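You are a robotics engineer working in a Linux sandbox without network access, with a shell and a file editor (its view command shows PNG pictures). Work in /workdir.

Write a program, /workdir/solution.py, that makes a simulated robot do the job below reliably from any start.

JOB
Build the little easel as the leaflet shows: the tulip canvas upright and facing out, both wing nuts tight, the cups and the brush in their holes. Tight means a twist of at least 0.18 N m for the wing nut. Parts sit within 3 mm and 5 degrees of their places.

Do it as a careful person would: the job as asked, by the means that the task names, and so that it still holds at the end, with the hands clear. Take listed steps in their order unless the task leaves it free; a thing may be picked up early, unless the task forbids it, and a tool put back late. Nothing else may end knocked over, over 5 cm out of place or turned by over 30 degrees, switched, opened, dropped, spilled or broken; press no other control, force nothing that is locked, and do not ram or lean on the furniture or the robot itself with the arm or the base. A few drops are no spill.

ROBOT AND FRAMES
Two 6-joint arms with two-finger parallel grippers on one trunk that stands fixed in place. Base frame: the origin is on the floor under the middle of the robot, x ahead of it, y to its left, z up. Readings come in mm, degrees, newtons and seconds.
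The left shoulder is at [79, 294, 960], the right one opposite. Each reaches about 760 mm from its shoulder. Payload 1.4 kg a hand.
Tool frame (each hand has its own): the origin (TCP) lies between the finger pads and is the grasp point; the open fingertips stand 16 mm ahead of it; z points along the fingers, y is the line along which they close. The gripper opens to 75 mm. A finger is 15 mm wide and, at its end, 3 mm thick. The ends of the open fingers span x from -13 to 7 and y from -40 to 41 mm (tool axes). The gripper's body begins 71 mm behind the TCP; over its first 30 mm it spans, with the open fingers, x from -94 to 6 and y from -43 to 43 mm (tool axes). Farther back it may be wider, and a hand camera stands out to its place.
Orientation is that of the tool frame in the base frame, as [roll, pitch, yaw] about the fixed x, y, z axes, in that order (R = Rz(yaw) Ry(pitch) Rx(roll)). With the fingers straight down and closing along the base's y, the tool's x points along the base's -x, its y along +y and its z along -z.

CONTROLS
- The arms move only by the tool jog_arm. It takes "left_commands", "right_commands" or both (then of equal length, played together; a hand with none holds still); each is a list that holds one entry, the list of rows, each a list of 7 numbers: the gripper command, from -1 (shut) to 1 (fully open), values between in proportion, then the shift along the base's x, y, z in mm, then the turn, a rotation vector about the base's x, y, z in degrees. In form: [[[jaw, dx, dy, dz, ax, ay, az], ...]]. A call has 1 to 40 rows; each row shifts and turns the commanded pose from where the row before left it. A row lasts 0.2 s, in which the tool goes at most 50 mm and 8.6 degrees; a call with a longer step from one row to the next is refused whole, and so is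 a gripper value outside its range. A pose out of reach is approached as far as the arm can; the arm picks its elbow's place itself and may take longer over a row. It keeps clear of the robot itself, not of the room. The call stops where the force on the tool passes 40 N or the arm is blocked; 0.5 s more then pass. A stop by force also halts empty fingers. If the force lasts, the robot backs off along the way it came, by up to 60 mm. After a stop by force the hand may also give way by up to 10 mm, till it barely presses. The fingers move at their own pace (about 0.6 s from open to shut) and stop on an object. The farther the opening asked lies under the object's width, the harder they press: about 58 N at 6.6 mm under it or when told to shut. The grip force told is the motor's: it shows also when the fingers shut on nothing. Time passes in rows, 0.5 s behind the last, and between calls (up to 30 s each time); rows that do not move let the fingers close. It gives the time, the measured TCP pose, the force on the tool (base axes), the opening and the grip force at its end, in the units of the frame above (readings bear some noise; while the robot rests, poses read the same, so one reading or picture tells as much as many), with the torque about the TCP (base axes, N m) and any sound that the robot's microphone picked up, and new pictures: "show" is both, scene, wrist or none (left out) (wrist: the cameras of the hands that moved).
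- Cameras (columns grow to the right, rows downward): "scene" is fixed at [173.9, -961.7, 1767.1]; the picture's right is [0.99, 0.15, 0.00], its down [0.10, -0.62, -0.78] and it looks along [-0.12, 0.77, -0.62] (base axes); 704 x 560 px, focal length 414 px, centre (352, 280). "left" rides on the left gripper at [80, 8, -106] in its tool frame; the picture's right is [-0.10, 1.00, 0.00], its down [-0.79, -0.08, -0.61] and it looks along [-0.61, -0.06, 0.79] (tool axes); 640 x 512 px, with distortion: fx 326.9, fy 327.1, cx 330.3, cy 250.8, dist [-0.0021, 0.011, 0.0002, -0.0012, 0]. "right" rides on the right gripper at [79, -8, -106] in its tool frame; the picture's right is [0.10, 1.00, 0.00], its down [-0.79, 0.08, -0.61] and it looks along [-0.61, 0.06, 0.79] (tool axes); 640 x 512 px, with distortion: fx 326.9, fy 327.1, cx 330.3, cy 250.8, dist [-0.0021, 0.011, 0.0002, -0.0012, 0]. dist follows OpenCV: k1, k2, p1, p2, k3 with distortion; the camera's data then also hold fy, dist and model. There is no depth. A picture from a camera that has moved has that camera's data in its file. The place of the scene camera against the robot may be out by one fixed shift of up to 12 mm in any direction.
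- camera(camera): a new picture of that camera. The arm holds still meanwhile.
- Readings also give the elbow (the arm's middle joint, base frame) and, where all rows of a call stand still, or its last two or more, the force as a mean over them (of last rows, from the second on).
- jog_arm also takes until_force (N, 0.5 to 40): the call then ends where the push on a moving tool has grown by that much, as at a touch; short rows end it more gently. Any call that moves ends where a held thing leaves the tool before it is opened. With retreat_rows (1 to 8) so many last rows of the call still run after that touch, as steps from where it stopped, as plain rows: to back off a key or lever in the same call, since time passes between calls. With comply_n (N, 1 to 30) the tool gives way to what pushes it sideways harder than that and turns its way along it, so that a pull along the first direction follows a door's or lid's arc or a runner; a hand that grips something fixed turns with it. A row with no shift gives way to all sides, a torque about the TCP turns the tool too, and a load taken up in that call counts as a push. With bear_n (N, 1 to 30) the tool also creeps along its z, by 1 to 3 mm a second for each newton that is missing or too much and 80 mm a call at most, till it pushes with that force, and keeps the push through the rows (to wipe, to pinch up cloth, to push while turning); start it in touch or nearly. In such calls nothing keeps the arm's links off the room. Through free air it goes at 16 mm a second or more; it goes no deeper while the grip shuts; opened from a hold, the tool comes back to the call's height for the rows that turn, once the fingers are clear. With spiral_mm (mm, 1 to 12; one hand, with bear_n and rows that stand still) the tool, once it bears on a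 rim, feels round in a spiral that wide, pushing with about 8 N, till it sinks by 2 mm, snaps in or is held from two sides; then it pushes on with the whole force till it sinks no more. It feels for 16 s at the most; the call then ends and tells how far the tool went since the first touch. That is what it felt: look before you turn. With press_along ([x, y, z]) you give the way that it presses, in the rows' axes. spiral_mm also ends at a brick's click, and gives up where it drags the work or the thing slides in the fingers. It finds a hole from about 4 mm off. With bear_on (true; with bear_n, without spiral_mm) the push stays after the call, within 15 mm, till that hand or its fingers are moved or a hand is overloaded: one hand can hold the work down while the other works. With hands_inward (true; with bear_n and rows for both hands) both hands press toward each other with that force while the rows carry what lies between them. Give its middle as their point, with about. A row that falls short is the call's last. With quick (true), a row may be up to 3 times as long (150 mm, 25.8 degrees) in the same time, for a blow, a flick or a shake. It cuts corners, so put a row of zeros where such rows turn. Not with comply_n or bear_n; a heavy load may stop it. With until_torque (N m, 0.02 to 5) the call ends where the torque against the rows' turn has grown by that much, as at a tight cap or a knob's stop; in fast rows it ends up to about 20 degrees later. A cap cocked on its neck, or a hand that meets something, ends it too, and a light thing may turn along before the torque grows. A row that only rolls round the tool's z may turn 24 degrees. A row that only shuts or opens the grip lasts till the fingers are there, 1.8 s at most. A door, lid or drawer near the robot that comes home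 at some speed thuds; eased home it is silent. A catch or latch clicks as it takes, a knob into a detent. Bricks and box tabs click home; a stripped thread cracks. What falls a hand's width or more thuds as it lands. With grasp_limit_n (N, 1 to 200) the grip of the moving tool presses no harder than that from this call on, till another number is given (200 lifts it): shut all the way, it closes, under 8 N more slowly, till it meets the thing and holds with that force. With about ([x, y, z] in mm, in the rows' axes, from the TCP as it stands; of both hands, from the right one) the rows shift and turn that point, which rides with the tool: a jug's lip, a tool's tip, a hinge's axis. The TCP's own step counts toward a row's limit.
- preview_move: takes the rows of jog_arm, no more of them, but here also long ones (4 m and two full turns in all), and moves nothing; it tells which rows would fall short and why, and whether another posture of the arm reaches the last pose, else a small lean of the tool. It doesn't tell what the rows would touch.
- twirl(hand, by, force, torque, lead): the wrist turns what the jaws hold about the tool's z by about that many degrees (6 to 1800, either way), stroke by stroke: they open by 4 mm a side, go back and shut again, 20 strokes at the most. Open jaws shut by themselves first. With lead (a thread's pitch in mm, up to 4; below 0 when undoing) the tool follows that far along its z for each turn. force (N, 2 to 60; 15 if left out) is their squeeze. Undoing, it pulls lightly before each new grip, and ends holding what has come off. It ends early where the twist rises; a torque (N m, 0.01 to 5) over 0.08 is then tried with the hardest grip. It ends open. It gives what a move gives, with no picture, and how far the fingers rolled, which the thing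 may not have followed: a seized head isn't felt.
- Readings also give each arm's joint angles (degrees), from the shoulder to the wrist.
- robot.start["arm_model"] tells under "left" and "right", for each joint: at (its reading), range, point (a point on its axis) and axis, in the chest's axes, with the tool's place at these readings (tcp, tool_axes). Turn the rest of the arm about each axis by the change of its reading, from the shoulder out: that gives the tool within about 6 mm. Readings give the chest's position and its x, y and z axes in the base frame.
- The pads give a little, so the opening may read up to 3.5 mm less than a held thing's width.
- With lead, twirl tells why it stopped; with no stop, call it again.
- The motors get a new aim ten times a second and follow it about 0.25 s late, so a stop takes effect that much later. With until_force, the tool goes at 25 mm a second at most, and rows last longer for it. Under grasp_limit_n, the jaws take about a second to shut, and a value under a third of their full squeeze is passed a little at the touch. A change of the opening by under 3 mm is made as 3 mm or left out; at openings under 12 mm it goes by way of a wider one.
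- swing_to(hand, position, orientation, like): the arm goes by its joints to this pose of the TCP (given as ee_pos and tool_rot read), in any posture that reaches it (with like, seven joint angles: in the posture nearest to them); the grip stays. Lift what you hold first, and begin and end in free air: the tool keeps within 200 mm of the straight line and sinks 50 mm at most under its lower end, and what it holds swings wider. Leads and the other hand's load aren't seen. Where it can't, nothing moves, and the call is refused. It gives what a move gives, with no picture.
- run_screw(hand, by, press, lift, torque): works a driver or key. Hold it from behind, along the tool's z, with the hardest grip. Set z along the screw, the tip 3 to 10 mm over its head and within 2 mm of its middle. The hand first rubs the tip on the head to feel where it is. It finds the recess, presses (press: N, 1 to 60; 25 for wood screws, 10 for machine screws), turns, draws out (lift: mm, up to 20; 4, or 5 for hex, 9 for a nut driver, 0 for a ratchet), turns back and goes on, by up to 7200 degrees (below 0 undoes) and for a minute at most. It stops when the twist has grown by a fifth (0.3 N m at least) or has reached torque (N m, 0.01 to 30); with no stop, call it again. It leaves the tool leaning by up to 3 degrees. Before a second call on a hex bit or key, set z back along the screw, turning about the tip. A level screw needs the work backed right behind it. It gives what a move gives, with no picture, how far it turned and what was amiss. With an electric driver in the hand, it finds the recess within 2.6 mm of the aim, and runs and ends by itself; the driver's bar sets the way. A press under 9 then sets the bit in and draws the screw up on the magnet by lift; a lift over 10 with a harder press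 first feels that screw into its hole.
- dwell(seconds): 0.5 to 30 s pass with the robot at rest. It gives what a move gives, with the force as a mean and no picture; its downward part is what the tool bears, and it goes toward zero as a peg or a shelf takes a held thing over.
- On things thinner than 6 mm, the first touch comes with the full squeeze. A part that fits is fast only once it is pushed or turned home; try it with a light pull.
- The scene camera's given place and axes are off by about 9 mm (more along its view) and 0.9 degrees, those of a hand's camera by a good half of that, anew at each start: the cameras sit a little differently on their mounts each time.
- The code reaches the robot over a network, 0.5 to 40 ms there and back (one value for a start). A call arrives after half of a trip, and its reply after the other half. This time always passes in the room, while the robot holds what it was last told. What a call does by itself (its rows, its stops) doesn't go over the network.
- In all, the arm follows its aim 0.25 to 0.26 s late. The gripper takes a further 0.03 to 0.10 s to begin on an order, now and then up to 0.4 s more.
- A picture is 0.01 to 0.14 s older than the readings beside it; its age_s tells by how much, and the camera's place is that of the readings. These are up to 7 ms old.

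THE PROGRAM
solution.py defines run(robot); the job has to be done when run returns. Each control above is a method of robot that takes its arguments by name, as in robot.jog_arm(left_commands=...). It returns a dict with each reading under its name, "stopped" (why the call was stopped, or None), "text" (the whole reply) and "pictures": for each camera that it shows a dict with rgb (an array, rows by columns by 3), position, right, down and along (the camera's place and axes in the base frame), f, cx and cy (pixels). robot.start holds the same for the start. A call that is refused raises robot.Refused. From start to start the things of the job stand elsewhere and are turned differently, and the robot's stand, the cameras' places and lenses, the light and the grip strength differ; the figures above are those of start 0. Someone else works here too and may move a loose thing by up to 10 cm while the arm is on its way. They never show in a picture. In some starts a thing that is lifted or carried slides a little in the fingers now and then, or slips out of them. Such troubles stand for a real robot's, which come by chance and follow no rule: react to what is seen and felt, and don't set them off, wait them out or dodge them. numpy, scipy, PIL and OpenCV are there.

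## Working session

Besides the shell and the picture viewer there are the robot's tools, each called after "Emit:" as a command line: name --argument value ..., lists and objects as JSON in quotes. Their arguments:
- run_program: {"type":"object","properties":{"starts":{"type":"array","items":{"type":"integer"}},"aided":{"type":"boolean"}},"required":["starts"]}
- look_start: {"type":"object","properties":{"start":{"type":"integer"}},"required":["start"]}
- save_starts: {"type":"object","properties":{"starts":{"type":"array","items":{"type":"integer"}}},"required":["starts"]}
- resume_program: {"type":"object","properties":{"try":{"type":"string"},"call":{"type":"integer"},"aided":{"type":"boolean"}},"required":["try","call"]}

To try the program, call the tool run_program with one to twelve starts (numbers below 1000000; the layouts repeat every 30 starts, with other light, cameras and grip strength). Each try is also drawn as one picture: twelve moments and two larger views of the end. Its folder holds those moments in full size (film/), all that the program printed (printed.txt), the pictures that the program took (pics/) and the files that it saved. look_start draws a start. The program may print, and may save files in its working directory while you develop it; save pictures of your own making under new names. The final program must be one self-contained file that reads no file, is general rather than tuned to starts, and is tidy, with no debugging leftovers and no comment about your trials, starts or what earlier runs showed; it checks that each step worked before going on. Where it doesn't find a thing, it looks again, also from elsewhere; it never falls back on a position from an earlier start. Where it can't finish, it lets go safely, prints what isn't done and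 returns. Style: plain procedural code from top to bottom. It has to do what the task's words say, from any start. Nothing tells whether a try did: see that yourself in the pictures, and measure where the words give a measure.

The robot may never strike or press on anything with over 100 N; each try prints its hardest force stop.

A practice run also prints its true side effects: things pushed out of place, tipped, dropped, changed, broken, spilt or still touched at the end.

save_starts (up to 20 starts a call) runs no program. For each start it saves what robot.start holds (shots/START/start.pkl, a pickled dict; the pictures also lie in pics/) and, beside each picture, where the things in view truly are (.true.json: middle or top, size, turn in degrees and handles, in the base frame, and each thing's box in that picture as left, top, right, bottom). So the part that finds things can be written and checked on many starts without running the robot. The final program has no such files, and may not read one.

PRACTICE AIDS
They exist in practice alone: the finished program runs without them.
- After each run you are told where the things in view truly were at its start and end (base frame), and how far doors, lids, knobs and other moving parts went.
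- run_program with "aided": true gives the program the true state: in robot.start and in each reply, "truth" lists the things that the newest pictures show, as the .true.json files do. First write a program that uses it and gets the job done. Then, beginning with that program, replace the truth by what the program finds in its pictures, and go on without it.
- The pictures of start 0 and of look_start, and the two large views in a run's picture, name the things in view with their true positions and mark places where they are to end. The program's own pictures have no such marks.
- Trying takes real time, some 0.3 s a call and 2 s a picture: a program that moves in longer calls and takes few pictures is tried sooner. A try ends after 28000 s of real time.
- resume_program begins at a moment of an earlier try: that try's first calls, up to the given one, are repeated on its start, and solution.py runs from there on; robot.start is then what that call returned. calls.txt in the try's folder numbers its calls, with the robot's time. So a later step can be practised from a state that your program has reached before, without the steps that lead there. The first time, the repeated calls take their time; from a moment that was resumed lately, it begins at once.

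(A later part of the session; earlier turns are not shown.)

```bash
cd /workdir; cat src/find.py; cat src/parts.py
```

```text
# ---------------------------------------------------------------- finding things

CELL = 2.0
GRID = np.stack(np.meshgrid(np.arange(100, 860, CELL), np.arange(-820, 840, CELL), [TABLE], indexing='ij'), -1)[:, :, 0]
COARSE = cv2.resize(GRID, None, fx=1 / 5, fy=1 / 5)
# Each colour's log(red / green) and log(blue / green), less the table's, and how far each may stray from that.
TINTS = {'table': ((0, -0.05), (0.12, 0.3)), 'wood': ((0.4, -0.14), (0.17, 0.25)), 'dark': ((0.6, -0.12), (0.22, 0.3)),
         'brass': ((0.37, -0.7), (0.3, 0.45)), 'blue': ((-0.22, 0.6), (0.3, 0.35)), 'paper': ((0.25, 0.15), (0.2, 0.3)),
         'steel': ((0.3, 0.08), (0.17, 0.2)), 'red': ((1.0, -0.1), (0.55, 0.45))}


def likeness(view, *colours):
    """How much each pixel is of each of these colours."""
    level = np.log(cv2.GaussianBlur(np.float32(view['rgb']), (0, 0), 0.7) + 3)
    tint = level[..., ::2] - level[..., 1:2]
    green = tint[::3, ::3][(tint[::3, ::3] < [-0.02, -0.2]).all(-1) & (view['blocked'][::3, ::3] == 0)]
    tint -= np.median(green, 0) if len(green) > 300 else np.float32([-0.12, -0.41])
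    away = [(tint - np.float32(TINTS[colour][0])) / np.float32(TINTS[colour][1]) for colour in colours]
    return np.dstack([np.clip(1.5 - np.hypot(part[..., 0], part[..., 1]), 0, 1) for part in away])


def pixels(view, points, mask=None):
    """Where the points lie in the view, and how finely it shows a level face there; with a mask, zero on it and outside."""
    P = apply(inv(view['pose']), points)
    uv, shown = project(view, P), P[..., 2] > 40
    shown &= ~hidden(points.reshape(-1, 3), view['pose'][:3, 3], PLATFORM['solids'], 3).reshape(shown.shape)
    if mask is not None:
        shown &= (uv > 2).all(-1) & (uv < np.array(mask.shape[::-1]) - 3).all(-1) & (sample(mask, uv) == 0)
    return uv, shown * (view['pose'][2, 3] - points[..., 2]) * 300 ** 2 / norm(P) ** 3


def covered(view):
    """The pixels that the hand and the known things take up."""
    mask = view['blocked']
    for thing in S['things'].values():
        mask = cover(view, thing['model'], inv(view['pose']) @ thing['pose'], 2, mask)
    return mask


def from_above(views, colour, levels):
    """A map of the table: 1 where something of that colour stands between the levels, -1 where it is bare, 0 if unknown."""
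    total, weights = 0, 0.02
    for view in views:
        layers = np.dstack([likeness(view, colour, 'table'), np.float32(covered(view) == 0)])
        coarse = np.float32([np.dstack(pixels(view, COARSE + level * UP)) for level in levels])
        maps = [cv2.resize(rough, GRID.shape[1::-1]) for rough in coarse]
        found = np.array([cv2.remap(layers, np.ascontiguousarray(fine[..., :2]), None, cv2.INTER_LINEAR) for fine in maps])
        weight = maps[0][..., 2] * (found[..., 2].min(0) > 0.99)
        total, weights = total + weight * (found[..., 0].min(0) - found[..., 1].max(0)), weights + weight
    return total / weights


def find_table(views):
    """Notes the low and the high corner of the green table top."""
    green = cv2.blur(from_above(views, 'wood', [0]), (5, 5)) < -0.3
    labels = cv2.connectedComponents(cv2.morphologyEx(green.astype(np.uint8), cv2.MORPH_OPEN, np.ones((7, 7))))[1]
    sizes = np.bincount(labels.ravel()) * (np.arange(labels.max() + 1) > 0)
    S['table'] = np.percentile(GRID[sizes[labels] > sizes.max() / 10][:, :2], [0.2, 99.8], axis=0)


def on_table(points, margin):
    return ((points[..., :2] > S['table'][0] + margin) & (points[..., :2] < S['table'][1] - margin)).all(-1)


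def footprint(model, pose, border):
    """A filter that answers to the model's outline from above, with bare table round it."""
    bodies = [apply(pose, body['corners']) for body in model['solids']]
    bodies = [corners[:, 1::-1] / CELL for corners in bodies if corners[:, 2].min() < 15]
    half = int(np.abs(np.vstack(bodies)).max()) + border + 2
    inside = np.zeros((2 * half + 1,) * 2, np.uint8)
    for corners in bodies:
        cv2.fillConvexPoly(inside, cv2.convexHull(np.round((corners + half) * 8).astype(np.int32)), 1, shift=3)
    outside = cv2.dilate(inside, np.ones((2 * border + 1,) * 2)) - inside
    return np.float32(inside / inside.sum() - outside / outside.sum())


def centred(model, rest):
    """The resting pose, shifted so that the middle of what lies on the table is at the origin."""
    corners = apply(rest, np.vstack([body['corners'] for body in model['solids']]))
    low = corners[corners[:, 2] < 15]
    return frame(-(low.min(0) + low.max(0)) / 2 * [1, 1, 0]) @ rest


def guesses(views, kind, rest, count):
    """The likeliest places of a thing of that kind, by its colour and its outline from above, each with its score."""
    model = KINDS[kind].get('sign', KINDS[kind]['model'])
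    rest, seen = centred(model, rest), from_above(views, KINDS[kind]['colour'], KINDS[kind]['levels'])
    best, yaws = np.zeros(seen.shape, np.float32), np.zeros(seen.shape)
    for yaw in range(0, 360, 5 if np.ptp(bounds(model)) > 60 else 15):
        score = cv2.filter2D(seen, -1, footprint(model, rz(yaw) @ rest, 3))
        yaws[score > best], best = yaw, np.maximum(score, best)
    best *= on_table(GRID, 10)
    for _ in range(count):
        cell = np.unravel_index(best.argmax(), best.shape)
        yield best[cell], [frame(GRID[cell]) @ rz(yaws[cell] + flip) @ rest for flip in ((0, 60, 120) if kind == 'nut' else (0, 180))]
        best[norm(GRID - GRID[cell]) < 20] = 0


def judge(views, name, reach):
    """Refines a thing's place in the views. Gives the share of its edges that they bear out."""
    thing = S['things'][name]
    results = [sight(view, name, reach, max(reach, 4)) for view in views]
    weights = np.array([r['count'] / norm(r['C'][:3, 3]) for r in results]) ** 2 + 1e-9
    trust = weights * np.array([r['support'] for r in results]) ** 6 + 1e-15
    thing['pose'] = nudged(thing['pose'], np.average([gap(thing['pose'], r['pose'])[[0, 1, 5]] for r in results], 0, trust))
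    return np.average([r['support'] for r in results], 0, weights) * min(max(r['count'] for r in results) / 45, 1)


def locate(views, name, hints=(), least=0.85):
    """Searches the views for a thing, among all that is not known yet, and notes it if found. Gives the places that look like it."""
    kind, masks, found = name.split()[0], [covered(view) for view in views], []
    points = KINDS[kind]['model']['points']
    tries = [(0.3 if k else 0.6, [pose]) for k, pose in enumerate(hints)]
    for k, (score, poses) in enumerate(tries + [guess for guess in guesses(views, kind, KINDS[kind]['rest'], 5) if guess[0] > 0.42]):
        shown = [np.sqrt(pixels(view, apply(poses[0], points), mask)[1].clip(0)).sum() for view, mask in zip(views, masks)]
        best = [tinted(views[k]) for k in np.argsort(shown)[-3:]]
        for pose in poses:
            S['things'][name] = easel(pose) if kind == 'base' else new_thing(kind, pose)
            judge(best, name, np.clip(np.ptp(points, axis=0).max() / 12, 5, 30))
            support = judge(best, name, 2) * on_table(S['things'][name]['pose'][:3, 3], 0)
            thing = S['things'].pop(name)
            inside = room(apply(thing['pose'], fill(thing['model'], 8)[:, None, :3]), np.zeros(1), scenery(S['things'])) < 0
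            if inside.mean() < 0.25 or k < len(hints):
                found.append((support + score / 3, support, score, thing))
    log('locate', name, *[np.array(f[1:3]) for f in sorted(found, key=lambda f: -f[0])[:4]])
    found.sort(key=lambda f: -f[0])
    S['things'].update([(name, thing) for total, support, score, thing in found if support > least - 0.35 and total > least][:1])
    return [apply(thing['pose'], points.mean(0)) for total, support, score, thing in found if score > 0.62]


def learn_from_base(views):
    """Finds the base while the arms' errors are still unknown, and learns them from where each view shows it."""
    def fits(pose, reach):
        return [fit(view, BASE, best_shift(view, BASE, inv(view['pose']) @ pose, reach), [30, 30, 30, 8, 8, 8],
                    widths=(8, 6, 4, 2.5, 1.5, 1, 0.8)) for view in views]

    poses = [pose for score, pair in guesses(views, 'base', KINDS['base']['rest'], 2) for pose in pair]
    pose, results = max(((pose, fits(pose, 45)) for pose in poses), key=lambda p: sum(r['support'] ** 4 * r['count'] for r in p[1]))
    S['marks'] = [pose]
    for _ in range(3):
        good = [(view, r) for view, r in zip(views, results) if r['support'] > 0.75 and r['count'] > 100]
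        log('base', S['marks'][0][:2, 3], yaw_of(S['marks'][0]), [(r['count'], round(r['support'], 2)) for r in results if r['count']])
        if not good:
            raise Trouble('the base was not found')
        S['sights'] = []
        for view, result in good:
            note_sight(view, result, 0)
        calibrate()
        for view in views:
            view['pose'] = camera_pose(view['hand'], view['q'])
        results = fits(S['marks'][0], 8)
    S['things']['base'] = easel(S['marks'][0])


SPOTS = GRID[30::8, ::8].reshape(-1, 3) + 8 * UP


def look_round(wanted, nearest):
    """Takes a view, from that distance or farther, of as much as it can of the spots of the table that are wanted."""
    options = []
    for hand in SIDE:
        for point, distance in zip(S['chance'].choice(SPOTS, 6, p=wanted / wanted.sum()), nearest + np.array([0, 0, 60, 60, 120, 180])):
            for T in lookouts(hand, point, distance, scenery(S['things']) + S['keep_off'])[:5]:
                view = dict(S['blank'][hand], pose=T @ S['mount'][hand])
                options.append((wanted @ np.minimum(pixels(view, SPOTS, covered(view))[1], (240 / nearest) ** 2), hand, T))
    for gain, hand, T in sorted(options, key=lambda option: -option[0])[:5]:
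        with contextlib.suppress(Trouble):
            park(OTHER[hand])
            travel(hand, T, 75)
            return [look(hand)]
    return []


def on_rack():
    """Places on the rack's plate and ridges where a washer might lie."""
    seats = [(x, y, 16) for x in (-10, 0, 10) for y in (-55, -100)] + [(x, y, 8) for x in (-15, -5, 5, 15) for y in (-32, -38, -72, -82, -116)]
    taken = np.array([thing['pose'][:3, 3] for thing in S['things'].values()])
    return [pose for pose in S['things']['rack']['pose'] @ frame(seats) if norm(pose[:3, 3] - taken).min() > 18]


def hunt(name, views=()):
    """Looks for a thing till it is found: round where it was, wherever else it could lie, and closely at what is like it."""
    views, wanted, hints = list(views), on_table(SPOTS, 15) * np.clip(8 - SPOTS[:, 0] / 100, 1e-3, 1), []
    lost = S['things'].get(name)
    if lost:
        corners = apply(lost['pose'], np.vstack([body['corners'] for body in lost['model']['solids']]))
        if corners[:, 2].max() > TABLE + 20:
            for hand in SIDE:
                park(hand)
            S['keep_off'] = [(np.eye(4), corners.min(0) - [100, 100, 0], corners.max(0) + [100, 100, 0])]
        hints = [S['things'].pop(name)['pose']] + (on_rack() if lost['kind'] == 'washer' else [])
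        wanted *= 0.01 + np.exp(-(norm((SPOTS - corners.mean(0))[:, :2]) / 90) ** 2)
    fresh, suspects, visited = views, [], [np.zeros(3)]
    for attempt in range(16):
        for some in ([views, fresh][:1 + (len(views) > len(fresh))] if fresh else []):
            suspects = (locate(some, name, hints, 0.85 - 0.011 * attempt) if name not in S['things'] else []) + suspects
        if name in S['things']:
            S['things'][name]['hunted'] = True
            S['doubts'].discard(name)
            S['keep_off'] = []
            return views
        for view in fresh:
            wanted *= np.exp(-2.5 * pixels(view, SPOTS, covered(view))[1].clip(0, 1))
        if suspects and 2 * len(visited) < attempt + 3:
            visited.append(min(suspects, key=lambda spot: (norm(spot - visited) < 25).sum()))
            fresh = look_round(np.exp(-norm(SPOTS - visited[-1]) / 15), 170)
        else:
            fresh = look_round(wanted, 220)
        views = views + fresh
    S['things'].update({name: lost} if lost else {})
    raise Trouble('the ' + name + ' was not found')


def turn_tulips_front(views):
    """Gives the canvas the pose, of the two that its outline allows, that has the red of the tulips on its front."""
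    thing, red = S['things']['canvas'], {-1: [0.0], 1: [0.0]}
    for view in views:
        side = int(np.sign(apply(inv(thing['pose']), view['pose'][:3, 3])[1]))
        face = np.stack(np.meshgrid(np.arange(-60, 60, 2), [6 * side], np.arange(35, 80, 2)), -1).reshape(-1, 3)
        uv, weight = pixels(view, apply(thing['pose'], face), view['blocked'])
        red[side] += [sample(likeness(view, 'red')[..., 0], uv[weight > 0]).mean() - 0.02] if (weight > 0).mean() > 0.7 else []
    log('tulips', red)
    if sum(red[1]) > sum(red[-1]):
        thing['pose'] = thing['pose'] @ rz(180)


SURVEY = [(250, 440, 990, -70, 0), (400, 370, 1020, 5, 25), (300, 330, 1000, 0, 0), (300, 200, 990, -90, 0),
          (330, 110, 1000, -80, 22), (400, 110, 1020, -15, 25), (310, 100, 990, -20, 0)]
SOUGHT = ['leaflet', 'ledge', 'rack', 'clamp', 'upright 1', 'upright 2', 'crossbar', 'stand',
          'cup 1', 'cup 2', 'peg 1', 'peg 2', 'nut 1', 'nut 2']


def add_contents(name, views):
    """Adds the parts that a holder holds."""
    things = S['things']
    if name == 'stand':
        things['stand']['model'] = STAND
        things['canvas'] = new_thing('canvas', things['stand']['pose'] @ shift(z=5))
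        turn_tulips_front(views)
    if name == 'rack':
        for part, seat in (('brush', (0, 0, 4)), ('washer 1', (0, -55, 16)), ('washer 2', (0, -100, 16))):
            things[part] = new_thing(part.split()[0], things['rack']['pose'] @ shift(*seat))


def survey():
    """Learns the arms' errors and finds all that is on the table."""
    views = []
    park('right')
    for hand in SIDE:
        park(hand)
        find_camera(hand)
        for place in SURVEY:
            travel(hand, posture(hand, *place))
            views.append(look(hand))
        park(hand)
    find_table(views)
    learn_from_base(views)
    find_table(views)
    for name in SOUGHT:
        locate(views, name)
        if name in S['things']:
            add_contents(name, views)
    for name in SOUGHT:
        if name not in S['things']:
            views = hunt(name, views)
            add_contents(name, views)
    log('things', {name: np.round([*thing['pose'][:2, 3], yaw_of(thing['pose'])]).tolist() for name, thing in S['things'].items()}, S['table'])
LEAFLET = shape(8, outline([(-210, 0, 1), (210, 0, 1), (210, 167, 265), (-210, 167, 265)]),
                *[{'solids': [solid([(x, y, z) for x in (-210, 210) for z in (low, low + 33) for y in (0.63 * z + 1, 193)])]}
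                  for low in range(0, 264, 33)])


def grips(spots, yaws, pitches, width, lying=np.eye(4), best=0):
    """Ways to hold a part: the tool's pose in the part's frame, the width held and a cost.

    A spot is (x, y, height of the lowest fingertip corner, cost); with a pitch over 0 the hand leans to its camera's side.
    """
    found = []
    for (x, y, z, cost), yaw, pitch in itertools.product(spots, yaws, pitches):
        p = np.radians(pitch)
        z = z + 6 * np.cos(p) + max(7 * np.sin(p), -3.5 * np.sin(p))
        pose = inv(lying) @ shift(x, y, z) @ rz(yaw) @ ry(-pitch) @ frame(R=DOWN) @ inv(PAD)
        found.append({'pose': pose, 'width': width, 'cost': cost + ((pitch - best) / 45) ** 2})
    return found


def spins(turn, step, about_point=(0, 0, 0)):
    return frame(about_point) @ turn(np.arange(0, 360, step)) @ inv(frame(about_point))


PAD = shift(-1.5, 0, 10)
PITCHES = (-32, -24, -16, -8, 0, 10, 20, 30, 38, 45, 51)
LYING = shift(z=7.8) @ ry(90)
ONLY = np.eye(4)[None]

# For each kind of part: its model, how it rests on the table, the turns that leave it the same, and the ways to hold it.
KINDS = {
    'base': dict(model=BASE, colour='wood', levels=(5, 24), weight=1.5, middle=(0, -50, -5), rest=shift(z=26), same=ONLY,
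                 grips=grips([(0, -50, -10, 0)], (90, -90), PITCHES[1:], 58.5, best=15)),
    'upright': dict(model=UPRIGHT, colour='wood', levels=(3, 12), weight=0.33, middle=(0, 0, 70), rest=LYING, same=spins(rz, 180),
                    grips=grips([(z, 0, 2.5, abs(z - 70) / 80) for z in (45, 70, 95)], (0, 180), PITCHES + (42, 48), 15.6, LYING)),
    'peg': dict(model=PEG, colour='dark', levels=(4, 10), weight=0.03, middle=(0, -9, 0), rest=shift(z=7), same=spins(ry, 90),
                grips=grips([(0, -13, -4.8, 0)], (90, -90), PITCHES + (48,), 13.8)),
    'ledge': dict(model=LEDGE, colour='wood', levels=(3, 24), weight=1.3, middle=(0, -10, 12), rest=shift(), same=ONLY,
                  grips=grips([(x, -10.3, 9, abs(x) / 60) for x in (-78, -72, -35, 0, 35, 72, 78)], (0, 180), PITCHES + (48,), 50.8)),
    'canvas': dict(model=CANVAS, colour='paper', levels=(40, 75, 88), weight=0.6, middle=(0, 0, 45), rest=shift(), same=ONLY,
                   askew=(3, 6, 8, 10), grips=grips([(x, 0, 68, abs(x) / 40) for x in (-60, -45, -30, -20, -10, 0, 10, 20, 30, 45, 60)],
                                                    (0, 180), PITCHES + (60, 70), 12)),
    'clamp': dict(model=CLAMP, colour='dark', levels=(2, 10), weight=0.62, middle=(0, -15, 6), rest=shift(), same=ONLY,
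                  grips=grips([(x, -14.6, 2.5, abs(x) / 30) for x in (-25, -12, 0, 12, 25)], (0, 180), PITCHES, 56)),
    'crossbar': dict(model=CROSSBAR, colour='wood', levels=(2, 10), weight=0.25, middle=(0, 0, 6), rest=shift(), same=spins(rz, 180),
                     grips=grips([(x, 0, 2.5, abs(x) / 30) for x in (-25, -12, 0, 12, 25)], (0,), PITCHES, 22)),
    'washer': dict(model=WASHER, askew=(), colour='steel', levels=(1,), weight=0.04, middle=(0, 0, 1), rest=shift(), same=spins(rz, 10),
                   grips=grips([(0, 0, -3, 0)], (0,), (-16, -8, 0), 20, best=8) + grips([(0, 0, -4.5, 0)], (0,), (10, 20, 30, 38), 20, best=8)
                   + [dict(grip, dip=5) for grip in grips([(2, 0, 3, 4)], (0,), (5, 12, 20), 20)]),
    'nut': dict(model=NUT, colour='brass', levels=(4, 9), weight=0.15, middle=(0, 0, 7), rest=shift(), same=spins(rz, 180),
                grips=grips([(0, 0, 1.5, 0)], (0,), PITCHES, 13.8, best=25)),
    'cup': dict(model=CUP, askew=(), colour='blue', levels=(5, 38), weight=0.15, force=12, middle=(0, 0, 20), rest=shift(), same=spins(rz, 15),
                grips=grips([(0, 0, 25, 0)], (0,), PITCHES, 33, best=15)),
    'brush': dict(model=BRUSH, askew=(), colour='red', levels=(4,), weight=0.06, middle=(0, 0, 65), rest=shift(z=4.8) @ ry(90),
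                  same=spins(rz, 15), grips=grips([(0, 0, 55, 0)], (0,), PITCHES, 9.6, best=30)),
    'rack': dict(model=RACK, colour='wood', levels=(1, 7), rest=shift()),
    'stand': dict(model=joined((STAND, np.eye(4)), (CANVAS, shift(z=5))), sign=block(-50, 50, -21, -7, 0, 18), colour='wood',
                  levels=(3, 15), rest=shift()),
    'leaflet': dict(model=LEAFLET, colour='paper', levels=(0,), rest=shift()),
}
```

```bash
cd /workdir; sed -n 1,540p src/work.py
```

```text
# ---------------------------------------------------------------- going places

def load_of(hand):
    held = S['held']
    if held is None or held['hand'] != hand:
        return None
    balls = fill(held['model'])
    return np.column_stack([apply(held['pose'], balls[:, :3]), balls[:, 3]])


def travel(hand, T, width=None):
    """Takes the tool to T on a way that is free of all that is known, the slower the less room there is."""
    if hand in S['adrift']:
        anchor(hand)
    load, start, boxes = load_of(hand), angles(hand), obstacles(hand)
    path = route(hand, start, solve_arm(hand, T)[0], width or opening(hand), boxes, load)
    if path is None:
        raise Trouble('no free way for the ' + hand + ' arm')
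    q = finely([start] + path, 7)
    free = minimum_filter1d(clearance(hand, q, width or opening(hand), boxes, load), 13)
    rows = np.cumsum(1 / np.clip(free / 4, 2.5, 10)).astype(int)
    S['goal'][hand], S['lag'][hand] = T, np.zeros(6)
    aims = in_rows(hand, beyond(hand, q[np.diff(rows, append=-1) != 0]), (42, 7.5) if load is None else (30, 6))
    if len(aims) > 1:
        aims = np.concatenate([aims[:-1], between(aims[-2], aims[-1], 6)[[2, 4, 5]]])
    if not send(hand, aims, width) or hand not in S['adrift'] and norm(gap(tool(hand), T)[:3]) > 16:
        log('stopped off', gap(T, tool(hand)))
        anchor(hand)
        S['goal'][hand] = tool(hand)
        raise Trouble('the ' + hand + ' arm was stopped on its way')
    if hand in S['adrift']:
        anchor(hand)
        S['goal'][hand] = tool(hand)


def posture(hand, x, y, z, yaw, pitch):
    """A tool pose given for the left hand, mirrored for the right one."""
    return shift(x, SIDE[hand] * y, z) @ rz(SIDE[hand] * yaw) @ ry(-pitch) @ frame(R=DOWN)


def park(hand):
    T = posture(hand, 250, 480, 1000, 30, 10)
    if norm(gap(tool(hand), T)[:3]) > 30:
        travel(hand, T, 75)


def effort(hand, poses, width, boxes, least=2.0):
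    """How awkward it is to pass through poses (stations, candidates, 4, 4); infinite where it can't be done."""
    q, slack = solve_arm(hand, poses)
    slack = slack.min(0)
    cost = np.full(len(slack), np.inf)
    for some in np.array_split(np.nonzero(slack > 3)[0], len(slack) // 3000 + 1):
        if len(some):
            free, bulk = np.reshape(clearances(hand, q[:, some].reshape(-1, 6), width, boxes), (2, len(q), -1)).min(1).clip(1)
            cost[some] = np.where(free > least, 8 / (slack[some] - 1) + 5 / free + 20 / (bulk + 6) - 0.43, np.inf)
    return cost


# ---------------------------------------------------------------- looking closely

def firmness(pose, shifts, turns):
    """A prior in a model's own frame, from spreads along and about the axes that its pose is given in."""
    R = np.kron(np.eye(2), pose[:3, :3])
    return R.T @ np.diag(1 / np.square([*shifts, *turns])) @ R


def in_front(view, name):
    """The other things, as they might hide this one in the view."""
    others = [(thing['model'], inv(view['pose']) @ thing['pose']) for key, thing in S['things'].items() if key != name]
    held, other = S['held'], OTHER[view['hand']]
    if held:
        others.append((held['model'], inv(view['pose']) @ tool(held['hand']) @ held['pose']))
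    return others + [(PLATFORM, inv(view['pose'])), (bulky(round(opening(other)), other), inv(view['pose']) @ tool(other))]


def sight(view, name, reach=0, slack=4.0):
    """Fits a thing that rests on the table to the view, near where it was last seen."""
    thing, others = S['things'][name], in_front(view, name)
    prior = inv(view['pose']) @ thing['pose']
    start = best_shift(view, thing['model'], prior, reach, others) if reach else prior
    hold = firmness(thing['pose'], (slack, slack, 1.0), (0.3, 0.3, slack))
    result = fit(view, thing['model'], start, hold, others, (6, 4, 2.5, 1.5, 1, 0.8) if reach else (2.5, 1.5, 1, 0.8), prior)
    result['pose'] = view['pose'] @ result['C']
    log_fit(view, name, thing['model'], result, others, gap(thing['pose'], result['pose']))
    return result


def lookouts(hand, point, distance, boxes, count=500):
    """Tool poses, in free air and within reach, from which the hand's camera sees the point."""
    chance = S['chance']
    heading = np.degrees(np.arctan2(point[1] - 300 * SIDE[hand], point[0] - 60))
    turn = rz(heading + chance.uniform(-110, 110, count)) @ ry(chance.uniform(-60, 20, count)) @ rx(chance.uniform(-30, 30, count))
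    poses = frame(point) @ turn @ frame(R=DOWN) @ shift(0.37 * distance - 80, 0, 106 - 0.93 * distance)
    return poses[np.isfinite(effort(hand, poses[None], 75, boxes, 25)) & (poses[:, 2, 3] > TABLE + 80)]


def study_base(hand, count):
    """Looks at the base from postures unlike those before, which teaches the arm's errors."""
    for _ in range(count):
        poses = lookouts(hand, S['things']['base']['pose'][:3, 3], 250, obstacles(hand))
        if len(poses) == 0:
            return
        before = np.array([np.zeros(6)] + [s['q'] for s in S['sights'] if s['hand'] == hand])
        travel(hand, poses[norm(solve_arm(hand, poses)[0][:, None] - before).min(1).argmax()], 75)
        view = look(hand)
        result = fit(view, BASE, best_shift(view, BASE, inv(view['pose']) @ S['marks'][-1], 25), [15, 15, 15, 4, 4, 4],
                     in_front(view, 'base'), (6, 4, 2.5, 1.5, 1, 0.8))
        log_fit(view, 'study', BASE, result, (), gap(S['marks'][-1], view['pose'] @ result['C']))
        if result['support'] > 0.75 and result['count'] > 100:
            note_sight(view, result, len(S['marks']) - 1)
            calibrate()
            S['things']['base']['pose'] = S['marks'][-1]
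        elif result['support'] < 0.5 and result['count'] > 100:
            S['doubts'].add('base')
            raise Trouble('the base is not where it was')


# ---------------------------------------------------------------- choosing a grip

def grip_poses(kind):
    return np.array([grip['pose'] for grip in KINDS[kind]['grips']])


def wide(kind, askew=0.0):
    """The opening with which the fingers come down on a part, when turned askew to it by so many degrees."""
    a, width = np.radians(abs(askew)), KINDS[kind]['grips'][0]['width']
    return width + 16 + 150 * a if kind == 'canvas' else (width + 24 * np.sin(a)) / np.cos(a) + 16 - 8 * (a > 0)


def way_up(kind, T, askew):
    """The shift from the grip to where the tool hovers; a canvas that has been tilted in its slot comes out aslant."""
    return 30 * unit(UP - T[..., :3, 1] * T[..., 2:3, 1]) if kind == 'canvas' and askew else HOVER * UP


def both_hands(function, *arguments):
    return [np.array(part) for part in zip(*[function(hand, *arguments) for hand in SIDE])]


def distrust(hand, T):
    """The extra cost of tool poses like those that have failed in this step."""
    return sum(3 * np.exp(-norm((T - move['T']) * [3, 3, 3, 0.02]).sum(-1)) for move in S['failed'] if move['hand'] == hand)


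def pick_costs(hand, kind, poses, boxes, askew=0.0):
    """For each pose of a part and each grip: the least cost of taking it so, and the tool's pose for that.

    A part that is gripped askew turns into line as the fingers shut: the canvas tilts in its slot, all else turns on the table.
    """
    G, same = grip_poses(kind), KINDS[kind]['same']
    T = poses[:, None, None] @ same[:, None] @ G
    pivots = frame(apply(T, PAD[:3, 3])) if kind != 'canvas' else poses[:, None, None] @ shift(z=6.5) @ ry(90)
    T = pivots @ rz(askew) @ inv(pivots) @ T
    cost = np.full(T.shape[:3], np.inf)
    some = (T[..., 2, 2] < -0.3) & (np.abs(T[..., 2, 1]) < 0.22) & (wide(kind, askew) <= 75)
    lifts = frame(np.array([0, 0.45, 1])[:, None, None] * way_up(kind, T[some], askew))
    cost[some] = effort(hand, lifts @ T[some], wide(kind, askew), boxes)
    if kind == 'washer':
        cost[some] += effort(hand, T[some][None], 20, boxes, 1.5) / 2 + 10 * (apply(T[some], (0, 0, 16))[:, 2] < TABLE + 1.5)
    cost += distrust(hand, T)
    best = cost.argmin(1)
    index = np.arange(len(poses))[:, None], best, np.arange(len(G))
    return cost[index], T[index]


def place_costs(hand, step, things):
    """For each grip: the least cost of putting the part in its place with it, and the part's goal in the base for that."""
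    kind = step['kind']
    G, width = grip_poses(kind), KINDS[kind]['grips'][0]['width']
    goals = step['goal'] @ (spins(rz, 15) if kind == 'nut' else KINDS[kind]['same'])
    stations = [frame(step['out'] * height) for height in np.linspace(5 * (kind in ('washer', 'nut')), step['lead'], 4)]
    stations += [frame(step['hover'])]
    T = (things['base']['pose'] @ np.array(stations))[:, None, None] @ goals[:, None] @ G
    boxes = scenery(things) + [(np.eye(4), np.array(ROBOT[0][0]) - 15, np.array(ROBOT[0][1]) + 15)]
    cost = effort(hand, T.reshape(len(stations), -1, 4, 4), min(width + 8, 75), boxes, 1.2).reshape(T.shape[1:3]) + distrust(hand, T[0])
    after = both_hands(pinch_costs if kind == 'peg' else wrench_costs, step, things, 4)[0].min() / 2 if kind in ('peg', 'nut') else 0
    return cost.min(0) + own_costs(kind) + after, goals[cost.argmin(0)]


def grip_costs(kind, boxes):
    """The grips' own costs; infinite for those in which the hand would meet these boxes of the part."""
    balls = np.vstack([hand_balls(round(wide(kind))), [87, 0, -115, 24]])
    free = room(apply(grip_poses(kind), balls[:, :3]), balls[:, 3], boxes)
    return np.array([grip['cost'] for grip in KINDS[kind]['grips']]) + np.where(free > 2, 0, np.inf)


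@functools.lru_cache(20)
def own_costs(kind):
    return grip_costs(kind, boxes_of(KINDS[kind]['model'], np.eye(4)))


@functools.lru_cache(20)
def built(count):
    """The easel after so many steps."""
    return joined((BASE, np.eye(4)), *[(KINDS[step['kind']]['model'], step['goal']) for step in STEPS[:count]])


def easel(pose):
    """The base with all that has been fitted to it; it is recognised by its own edges alone."""
    return {'kind': 'base', 'model': dict(BASE, solids=built(S['done'] + bool(S['riding']))['solids']), 'pose': pose}


def scene_at(site, step):
    """The easel at the site as it will be before the step, with all that will still be in its holder then."""
    count = [other is step for other in STEPS].index(True)
    gone = [other['kind'] for other in STEPS[:count + 1]]
    things = {name: thing for name, thing in S['things'].items() if thing['kind'] in HOLDERS + STORED and thing['kind'] not in gone}
    return dict(things, base={'model': built(count), 'pose': site})


def last_step(kind):
    return [step for step in STEPS if step['kind'] == kind][-1]


def free_spots(kind, boxes, count=160):
    """Poses in which such a part could rest on the table with room about it."""
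    model = KINDS[kind]['model']
    balls, chance = fill(model, 30), np.random.default_rng(S['done'] + len(S['failed']))
    x, y, yaw = chance.uniform([240, -560, 0], [520, 560, 360], (4000, 3)).T
    poses = shift(x, y, TABLE) @ rz(yaw) @ centred(model, KINDS[kind]['rest'])
    centres = apply(poses, balls[:, :3])
    free = room(centres, balls[:, 3], boxes, 35) * on_table(centres, 35).all(1)
    order = np.argsort(-free, kind='stable')[:count]
    return poses[order[free[order] > 5]]


def next_move(name, step, things, keep_off=()):
    """The cheapest next move of the part among these things: into the easel, or to a spot from which it gets there.

    Without a step the part is only put by for later, clear of the boxes keep_off.
    """
    kind, pose, boxes = S['things'][name]['kind'], S['things'][name]['pose'][None], scenery(things)

    def move(cost, T, askew=0.0, **target):
        side, grip = np.unravel_index(cost.argmin(), cost.shape)
        return dict(name=name, cost=cost.min(), hand=list(SIDE)[side], grip=KINDS[kind]['grips'][grip], T=T[side, 0, grip], askew=askew,
                    **{key: value[side, grip] for key, value in target.items()})

    take, T = both_hands(pick_costs, kind, pose, boxes)
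    finish, goals = both_hands(place_costs, step or last_step(kind), things if step else scene_at(S['site'], last_step(kind)))
    moves = [move(take[:, 0] + finish + (0 if step else np.inf), T, goal=goals)]
    if moves[0]['cost'] < 5 or np.isinf(finish).all():
        return moves[0]
    later = boxes + boxes_of(built(len(STEPS)), S['site'])
    pegs_due = any(other['kind'] == 'peg' for other in STEPS[S['done']:])
    spots = free_spots(kind, later + list(keep_off) + [(inv(S['site']), *box) for box in ELBOW_ROOM[:1 + pegs_due]])
    if len(spots) == 0:
        return moves[0]
    at_spot, tools = both_hands(pick_costs, kind, spots, later)
    for _ in range(3):
        onward = at_spot + own_costs(kind) + (at_spot + finish[:, None]).min((0, 2))[:, None] + (8 if kind in STORED else 3)
        finish = np.minimum(finish, onward.min(1))
    spot = np.take_along_axis(tools, onward.argmin(1)[:, None, :, None, None], 1)[:, 0] @ inv(grip_poses(kind))
    moves.append(move(take[:, 0] + onward.min(1), T, spot=spot))
    for askew in np.outer(KINDS[kind].get('askew', (8, 16, 25, 35)), (1, -1)).ravel():
        if min(m['cost'] for m in moves) > 9 + abs(askew) / 8 + 5 * (kind in STORED):
            take, T = both_hands(pick_costs, kind, pose, boxes, askew)
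            extra = abs(askew) / 2 if kind == 'canvas' else 2 + abs(askew) / 8
            moves.append(move(take[:, 0] + onward.min(1) + extra, T, askew, spot=spot))
    return min(moves, key=lambda m: m['cost'])


def neighbours(points, *but):
    """The parts that can be put aside, each after its distance from the points, the nearest first."""
    return sorted((norm(apply(thing['pose'], thing['model']['points'])[:, None] - points).min(), name)
                  for name, thing in without(*but).items() if thing['kind'] not in ('base', 'washer', 'brush') + HOLDERS)


def plan_move(name, step, keep_off=(), waiting=()):
    """The part's next move or, if other parts are in its way, the next move of one of these."""
    move, things = next_move(name, step, without(name), keep_off), S['things']
    if move['cost'] < 20 or len(waiting) > 1:
        return move
    near = [things[name]['pose'][:3, 3]] + [apply(S['site'], spot) for spot in ((0, -110, 0), (-170, 30, 0), (170, 30, 0)) if step]
    blockers = [other for distance, other in neighbours(near, name, *waiting)[:6]]
    easier = next_move(name, step, without(name, *blockers), keep_off)
    if not easier['cost'] + 12 < move['cost']:
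        return move
    for other in blockers[::-1]:
        fewer = [blocker for blocker in blockers if blocker != other]
        trial = next_move(name, step, without(name, *fewer), keep_off) if fewer else move
        if trial['cost'] < easier['cost'] + 8:
            blockers, easier = fewer, trial
    keep_off = list(keep_off) + arm_boxes(easier['hand'], solve_arm(easier['hand'], easier['T'])[0])
    firsts = [plan_move(other, None, keep_off, (*waiting, name)) for other in blockers]
    moves = [dict(first, cost=first['cost'] + easier['cost'] + 8 * (len(blockers) - 1)) for first in firsts]
    return min(moves + [move], key=lambda option: option['cost'])


def fingers_behind(hand, point, ahead, top, count):
    """Poses in which the shut fingers, just over the table, would first touch a part up to that high at the point, and how high."""
    balls, heading = hand_balls(0), np.degrees(np.arctan2(point[1] - 300 * SIDE[hand], point[0] - 60))
    yaw, pitch, roll, top = np.random.default_rng(len(S['failed'])).uniform([-140, -64, -62, 5], [140, 40, 62, top + 5], (count, 4)).T
    turns = rz(heading + yaw) @ ry(pitch) @ rx(roll) @ frame(R=DOWN)
    at = apply(turns, balls[:, :3])
    height = at[..., 2] - (at[..., 2] - balls[:, 3]).min(1, keepdims=True) + 1.5
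    first = np.arange(count), np.where(height < top[:, None], at @ ahead + balls[:, 3], -np.inf).argmax(1)
    return frame(point * [1, 1, 0] + (TABLE + height[first])[:, None] * UP - at[first] - balls[first[1], 3:] * ahead) @ turns, height[first]


def pushes(kind, pose, boxes, tries):
    """The pushes that a part can be given, square to a side: at the middle they shift it, near one end they turn it about the other."""
    model, found = KINDS[kind]['model'], []
    middle, own = apply(pose, KINDS[kind]['middle']) * [1, 1, 0] + (TABLE + 4) * UP, boxes_of(model, pose)
    balls, size = fill(model, 12), np.ptp(bounds(model))
    centres, gone = apply(pose, balls[:, :3]), np.arange(0, min(1.3 * size + 10, 110), 18)
    for turn, end in itertools.product(range(0, 360, 90 if size > 60 else 30), (0, -1, 1)):
        ahead, across = rz(yaw_of(pose @ inv(KINDS[kind]['rest'])) + turn)[:3, :2].T
        length = np.ptp(centres @ across)
        if end and length < 60:
            continue
        ray = middle + 0.3 * end * length * across - np.arange(150.0)[:, None] * ahead
        start = ray[np.nonzero(room(ray[:, None], np.zeros(1), own) < 6)[0].max()]
        pivot = middle - (0.45 * end * length or 1e5) * across
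        motions = frame(pivot) @ rz(-np.degrees(gone / ((start - pivot) @ across))) @ frame(-pivot)
        free = room(apply(motions, centres), balls[:, 3], boxes)
        count = np.cumprod((free > np.minimum(free[0] - 1 + gone / 6, 5)) & on_table(apply(motions, centres), -20).all(1)).sum()
        path = apply(motions, start) - start + 6 * ahead
        far = norm(np.abs(apply(motions, middle)[:, :2]) - [60, 300]).clip(480)
        toil = 3 + gone / 60 + (far - far[0]).clip(0) / 3
        for hand in list(SIDE) * int(count > 1):
            T, height = fingers_behind(hand, start, ahead, centres[:, 2].max() + 5 - TABLE, tries)
            up = 12 * UP - 20 * T[:, :3, 2]
            cost = effort(hand, frame([up, 0 * up]) @ T, 0, boxes, 4) + height / 8
            cost[cost < np.inf] += effort(hand, (frame([up, up / 2, 0 * up]) @ T)[:, cost < np.inf], 0, own, 2.5) / 4
            some, worst = np.argsort(cost)[:40], 0
            for k in range(1, count):
                worst = np.maximum(worst, effort(hand, (frame(path[k]) @ T[some])[None], 0, boxes, 4))
                best = (cost[some] + worst).argmin()
                found.append(dict(cost=cost[some[best]] + worst[best] + toil[k], hand=hand, T=T[some[best]], askew=0.0,
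                                  up=up[some[best]], path=path[:k + 1], motion=motions[k], pose=motions[k] @ pose))
    return [push for push in found if np.isfinite(push['cost'])]


def plan_push(name):
    """The first of up to three pushes that bring a part to where it can be gripped, or None."""
    kind, boxes = S['things'][name]['kind'], scenery(without(name))
    plans = [dict(name=name, pose=S['things'][name]['pose'], cost=0)]
    for depth in range(3):
        plans = [{**push, **plan, 'pose': push['pose'], 'cost': plan['cost'] + push['cost']}
                 for plan in plans for push in pushes(kind, plan['pose'], boxes, max(24000 // len(plans) ** 2, 700))]
        if not plans:
            break
        poses = np.array([plan['pose'] for plan in plans])
        cost = np.min([(both_hands(pick_costs, kind, poses, boxes, askew)[0] + own_costs(kind)).min((0, 2)) + abs(askew) / 5
                       for askew in (0, -16, 16)], 0) * 2 + [plan['cost'] for plan in plans]
        if np.isfinite(cost.min()):
            return plans[cost.argmin()]
        plans = [plans[k] for k in np.random.default_rng(0).permutation(len(plans))[:20]]
    return None


def make_room(name, keep_off):
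    """The move of a neighbour that leaves no room for a push, or None."""
    points = apply(S['things'][name]['pose'], S['things'][name]['model']['points'])
    keep_off = list(keep_off) + [(np.eye(4), points.min(0) - 130, points.max(0) + 130)]
    moves = (next_move(other, None, without(other), keep_off) for distance, other in neighbours(points, name) if distance < 130)
    return next((move for move in moves if np.isfinite(move['cost'])), None)


def any_move(names, step, keep_off=()):
    """The cheapest next move of one of these parts; failing that, a push for a part that is hard to grip where it lies."""
    move = min((plan_move(name, step, keep_off) for name in names), key=lambda move: move['cost'])
    for name in dict.fromkeys([*names, move['name']]) if move['cost'] > 40 else ():
        kind, pose = S['things'][name]['kind'], S['things'][name]['pose']
        take = both_hands(pick_costs, kind, pose[None], scenery(without(name)))[0] + own_costs(kind)
        if kind not in STORED + ('cup',) and take.min() > 8:
            first = plan_push(name) or np.isinf(move['cost']) and make_room(name, keep_off)
            if first:
                return first
    return move


HOLDERS = ('rack', 'stand', 'leaflet')
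STORED = ('canvas', 'washer', 'brush')
# What the hands need free round the easel: before it, and at its sides till the pegs are in.
ELBOW_ROOM = np.array([[(-130, -230, 12), (130, 0, 200)], [(-215, -70, -8), (215, 130, 200)]])
HOVER = 45.0


# ---------------------------------------------------------------- taking and putting

def retreat(hand, distance=HOVER):
    """Draws the open hand straight back to where it has most room."""
    T, boxes = tool(hand), obstacles(hand)
    ways = unit([UP, UP - T[:3, 2], -T[:3, 2], -T[:3, 2] * [1, 1, 0.2]])
    q, slack = solve_arm(hand, frame(ways * np.linspace(0.15, 1, 6)[:, None, None] * distance) @ T)
    free = clearance(hand, q.reshape(-1, 6), opening(hand), boxes).reshape(6, -1)
    score = np.minimum(free.min(0), 3) * 10 + free[-1] + 10 * np.minimum(slack.min(0), 0)
    S['goal'][hand] = T
    glide(hand, frame(ways[score.argmax()] * distance) @ T, 8)


def close_look(move, up, width):
    """Hovers over the part, and gives the move's tool pose anew for where the part is seen to be."""
    hand, name, thing = move['hand'], move['name'], S['things'][move['name']]
    park(OTHER[hand])
    roomy = clearance(hand, solve_arm(hand, frame([0.7 * up, up]) @ move['T'])[0], 75, obstacles(hand)).min() > 8
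    S['failed'].append(move)
    travel(hand, frame(up) @ move['T'], 75 if roomy else width)
    S['failed'].pop()
    result = sight(tinted(look(hand)), name, 21)
    if result['support'] < (0.7 if np.ptp(bounds(thing['model'])) > 60 else 0.55) - 0.15 * ('hunted' in thing):
        S['doubts'].add(name)
        raise Trouble('the ' + name + ' is not where it was')
    before, slid = thing['pose'], gap(thing['pose'], result['pose'])
    thing['pose'] = nudged(before, slid[[0, 1, 5]])
    return shift(z=slid[2]) @ thing['pose'] @ inv(before) @ move['T']


def push(move):
    """Sets the shut fingers down behind the part and pushes it over the table."""
    hand, name, path, up = (move[key] for key in ('hand', 'name', 'path', 'up'))
    T, thing, ahead = close_look(move, up, 0), S['things'][name], unit(path[-1] - path[-2])
    glide(hand, frame(up) @ T, width=0)
    settle(hand, T, (0, 0, 16), 1.2, tries=3, step=6)
    drive(hand, frame(path) @ T, ahead * KINDS[thing['kind']]['weight'] / 2, pace=(5, 3))
    log('pushed along', path[-1], gap(T, tool(hand)))
    S['doubts'].add(name)
    S['failed'].append(move)
    glide(hand, frame(-7 * ahead) @ S['goal'][hand], 4)
    thing['pose'] = move['motion'] @ thing['pose']
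    retreat(hand, 30)


def grasp(move):
    """Takes hold of a part as planned, after a close look at it. Gives the way up from there."""
    hand, name, grip, askew = (move[key] for key in ('hand', 'name', 'grip', 'askew'))
    thing = S['things'][name]
    kind, up = KINDS[thing['kind']], way_up(thing['kind'], move['T'], askew)
    T = close_look(move, up, wide(thing['kind'], askew))
    S['failed'].append(move)
    glide(hand, frame(up * 0.6) @ T, width=wide(thing['kind'], askew))
    settle(hand, frame(6 * unit(up)) @ T, PAD[:3, 3], 1.2, tries=3)
    settle(hand, T, PAD[:3, 3], 0.8, tries=3)
    if 'dip' in grip:
        glide(hand, shift(z=-grip['dip']) @ T, 1.5)
    set_grip(hand, 0, 2, grasp_limit_n=kind.get('force', 200))
    log('gripped', name, opening(hand), S['now'][hand + '_gripper_force'], off_by(hand, T, PAD[:3, 3]))
    if not grip['width'] - 4.5 < opening(hand) < (wide(thing['kind'], askew) - 4 if askew else grip['width'] + 2):
        set_grip(hand, wide(thing['kind'], askew))
        S['doubts'].add(name)
        raise Trouble('the fingers missed the ' + name)
    S['failed'].pop()
    pose = inv(grip['pose'])
    slid = gap(pose @ frame(kind['middle']), inv(tool(hand)) @ T @ pose @ frame(kind['middle'])) * [1, 0, 1, 0, 1, 0]
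    pose = frame(apply(pose, kind['middle']) + slid[:3], rot(slid[3:]) @ pose[:3, :3]) @ inv(frame(kind['middle']))
    S['held'] = dict(S['things'].pop(name), name=name, hand=hand, pose=pose, taken=pose, weight=kind['weight'],
                     width=min(opening(hand), grip['width']), source=thing['pose'])
    return up


def pick(move):
    hand, up = move['hand'], grasp(move)
    if move['askew']:
        relax(hand)
    load, lifts = load_of(hand), frame(np.array([[0.3], [0.5], [0.75], [1]]) * up) @ S['goal'][hand]
    free = room(apply(lifts, load[:, :3]), load[:, 3], scenery({})) > 4
    glide(hand, lifts[max(np.cumprod(free).sum() - 1, 0)], 8)
    log('lifted', gap(S['goal'][hand], tool(hand)))


def let_go(hand):
    held, S['held'] = S['held'], None
    drive(hand, [S['goal'][hand]] * 3, width=min(opening(hand) + 10, 75))
    return held


def put_down(hand, pose):
    """Sets the held part down on the table at pose."""
    T = pose @ inv(S['held']['pose'])
    travel(hand, shift(z=HOVER) @ T)
    settle(hand, shift(z=6) @ T, PAD[:3, 3], 1.5, tries=2)
    glide(hand, shift(z=-1) @ T, 3)
    held = let_go(hand)
    S['things'][held['name']] = new_thing(held['kind'], pose)
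    retreat(hand)


def easel_parts(step):
    """The model, in the base's frame, of what the step's part fits into, and how well its place is known.

    The uprights have play, so only the edges near the mouth count for what goes onto them.
    """
    model, mouths = built(S['done']), apply(frame(step['out'] * step['lead']) @ step['goal'], np.array(step['tips'], float))
    height = mouths[0, 2]
    if height <= 0:
        model = S['things']['base']['model']
    else:
        near = (norm(model['points'][:, None] - mouths).min(1) < 55) & (model['points'][:, 2] > 0.1)
        rods = [rod for rod in model['rods'] if norm(rod[0] - mouths).min() < 55]
        model = dict(model, rods=rods, **{key: model[key][near] for key in ('points', 'tangents', 'ids')})
    play = 1.5 + height / 100
    return model, known_about(frame(mouths.mean(0)), (play, play, 1.0), (0.3, 0.3, 0.3 + play / 5))


def around(view):
    """What may hide the held part and what may hide its mate, placed in the view."""
    held, back = S['held'], inv(view['pose'])
    hand, W = back @ tool(held['hand']), back @ S['things']['base']['pose']
    others = [(thing['model'], back @ thing['pose']) for name, thing in S['things'].items()
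              if name != 'base' and norm(thing['pose'][:2, 3] - S['things']['base']['pose'][:2, 3]) < 330]
    if view['hand'] != held['hand']:
        others.append((bulky(round(opening(held['hand'])), held['hand']), hand))
    return others + [(S['things']['base']['model'], W)], others + [(held['model'], hand @ held['pose'])]


def slop(C, point):
    """The spread, in a model's frame, that a fit has beyond its own reckoning: most along the line of sight."""
    line = (inv(C)[:3, 3] - point) * 0.008
    spread = np.diag(np.square([0.1] * 3 + [0.15] * 3))
    spread[:3, :3] += np.outer(line, line)
    return spread


def edge_info(view, model, C, others):
    points, tangents, _ = contour(view, model, C, others)
    if len(points) < 8:
        return np.zeros((6, 6))
    J = slope(view, C, points, image_edges(view, C, points, tangents)[1])
    return J.T @ J / 4


def watch(step, goal, poses):
    """Takes the free hand to where its camera best sees the held part meet its place."""
    held, W = S['held'], S['things']['base']['pose']
    hand, mate, easel_known = OTHER[held['hand']], *easel_parts(step)
    tips = np.array(step['tips'], float)
    point = apply(W @ frame(step['out'] * step['lead']) @ goal, tips.mean(0))
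    boxes = obstacles(hand)
    for T in poses:
        boxes += arm_boxes(held['hand'], solve_arm(held['hand'], T)[0], 75, load_of(held['hand']), 20)
    options = np.concatenate([lookouts(hand, point, distance, boxes)[:25] for distance in (200, 250, 310)])
    part = tool(held['hand']) @ held['pose']
    own = unit((inv(part) @ camera_pose(held['hand'], angles(held['hand'])))[:3, 3] - tips.mean(0))
    known = np.diag(1 / np.square([2.0] * 6))
    known[:3, :3] += (np.eye(3) - np.outer(own, own)) / 0.6 ** 2
    across = np.eye(3) - np.outer(step['out'], step['out']) * 0.8
    doubts = []
```

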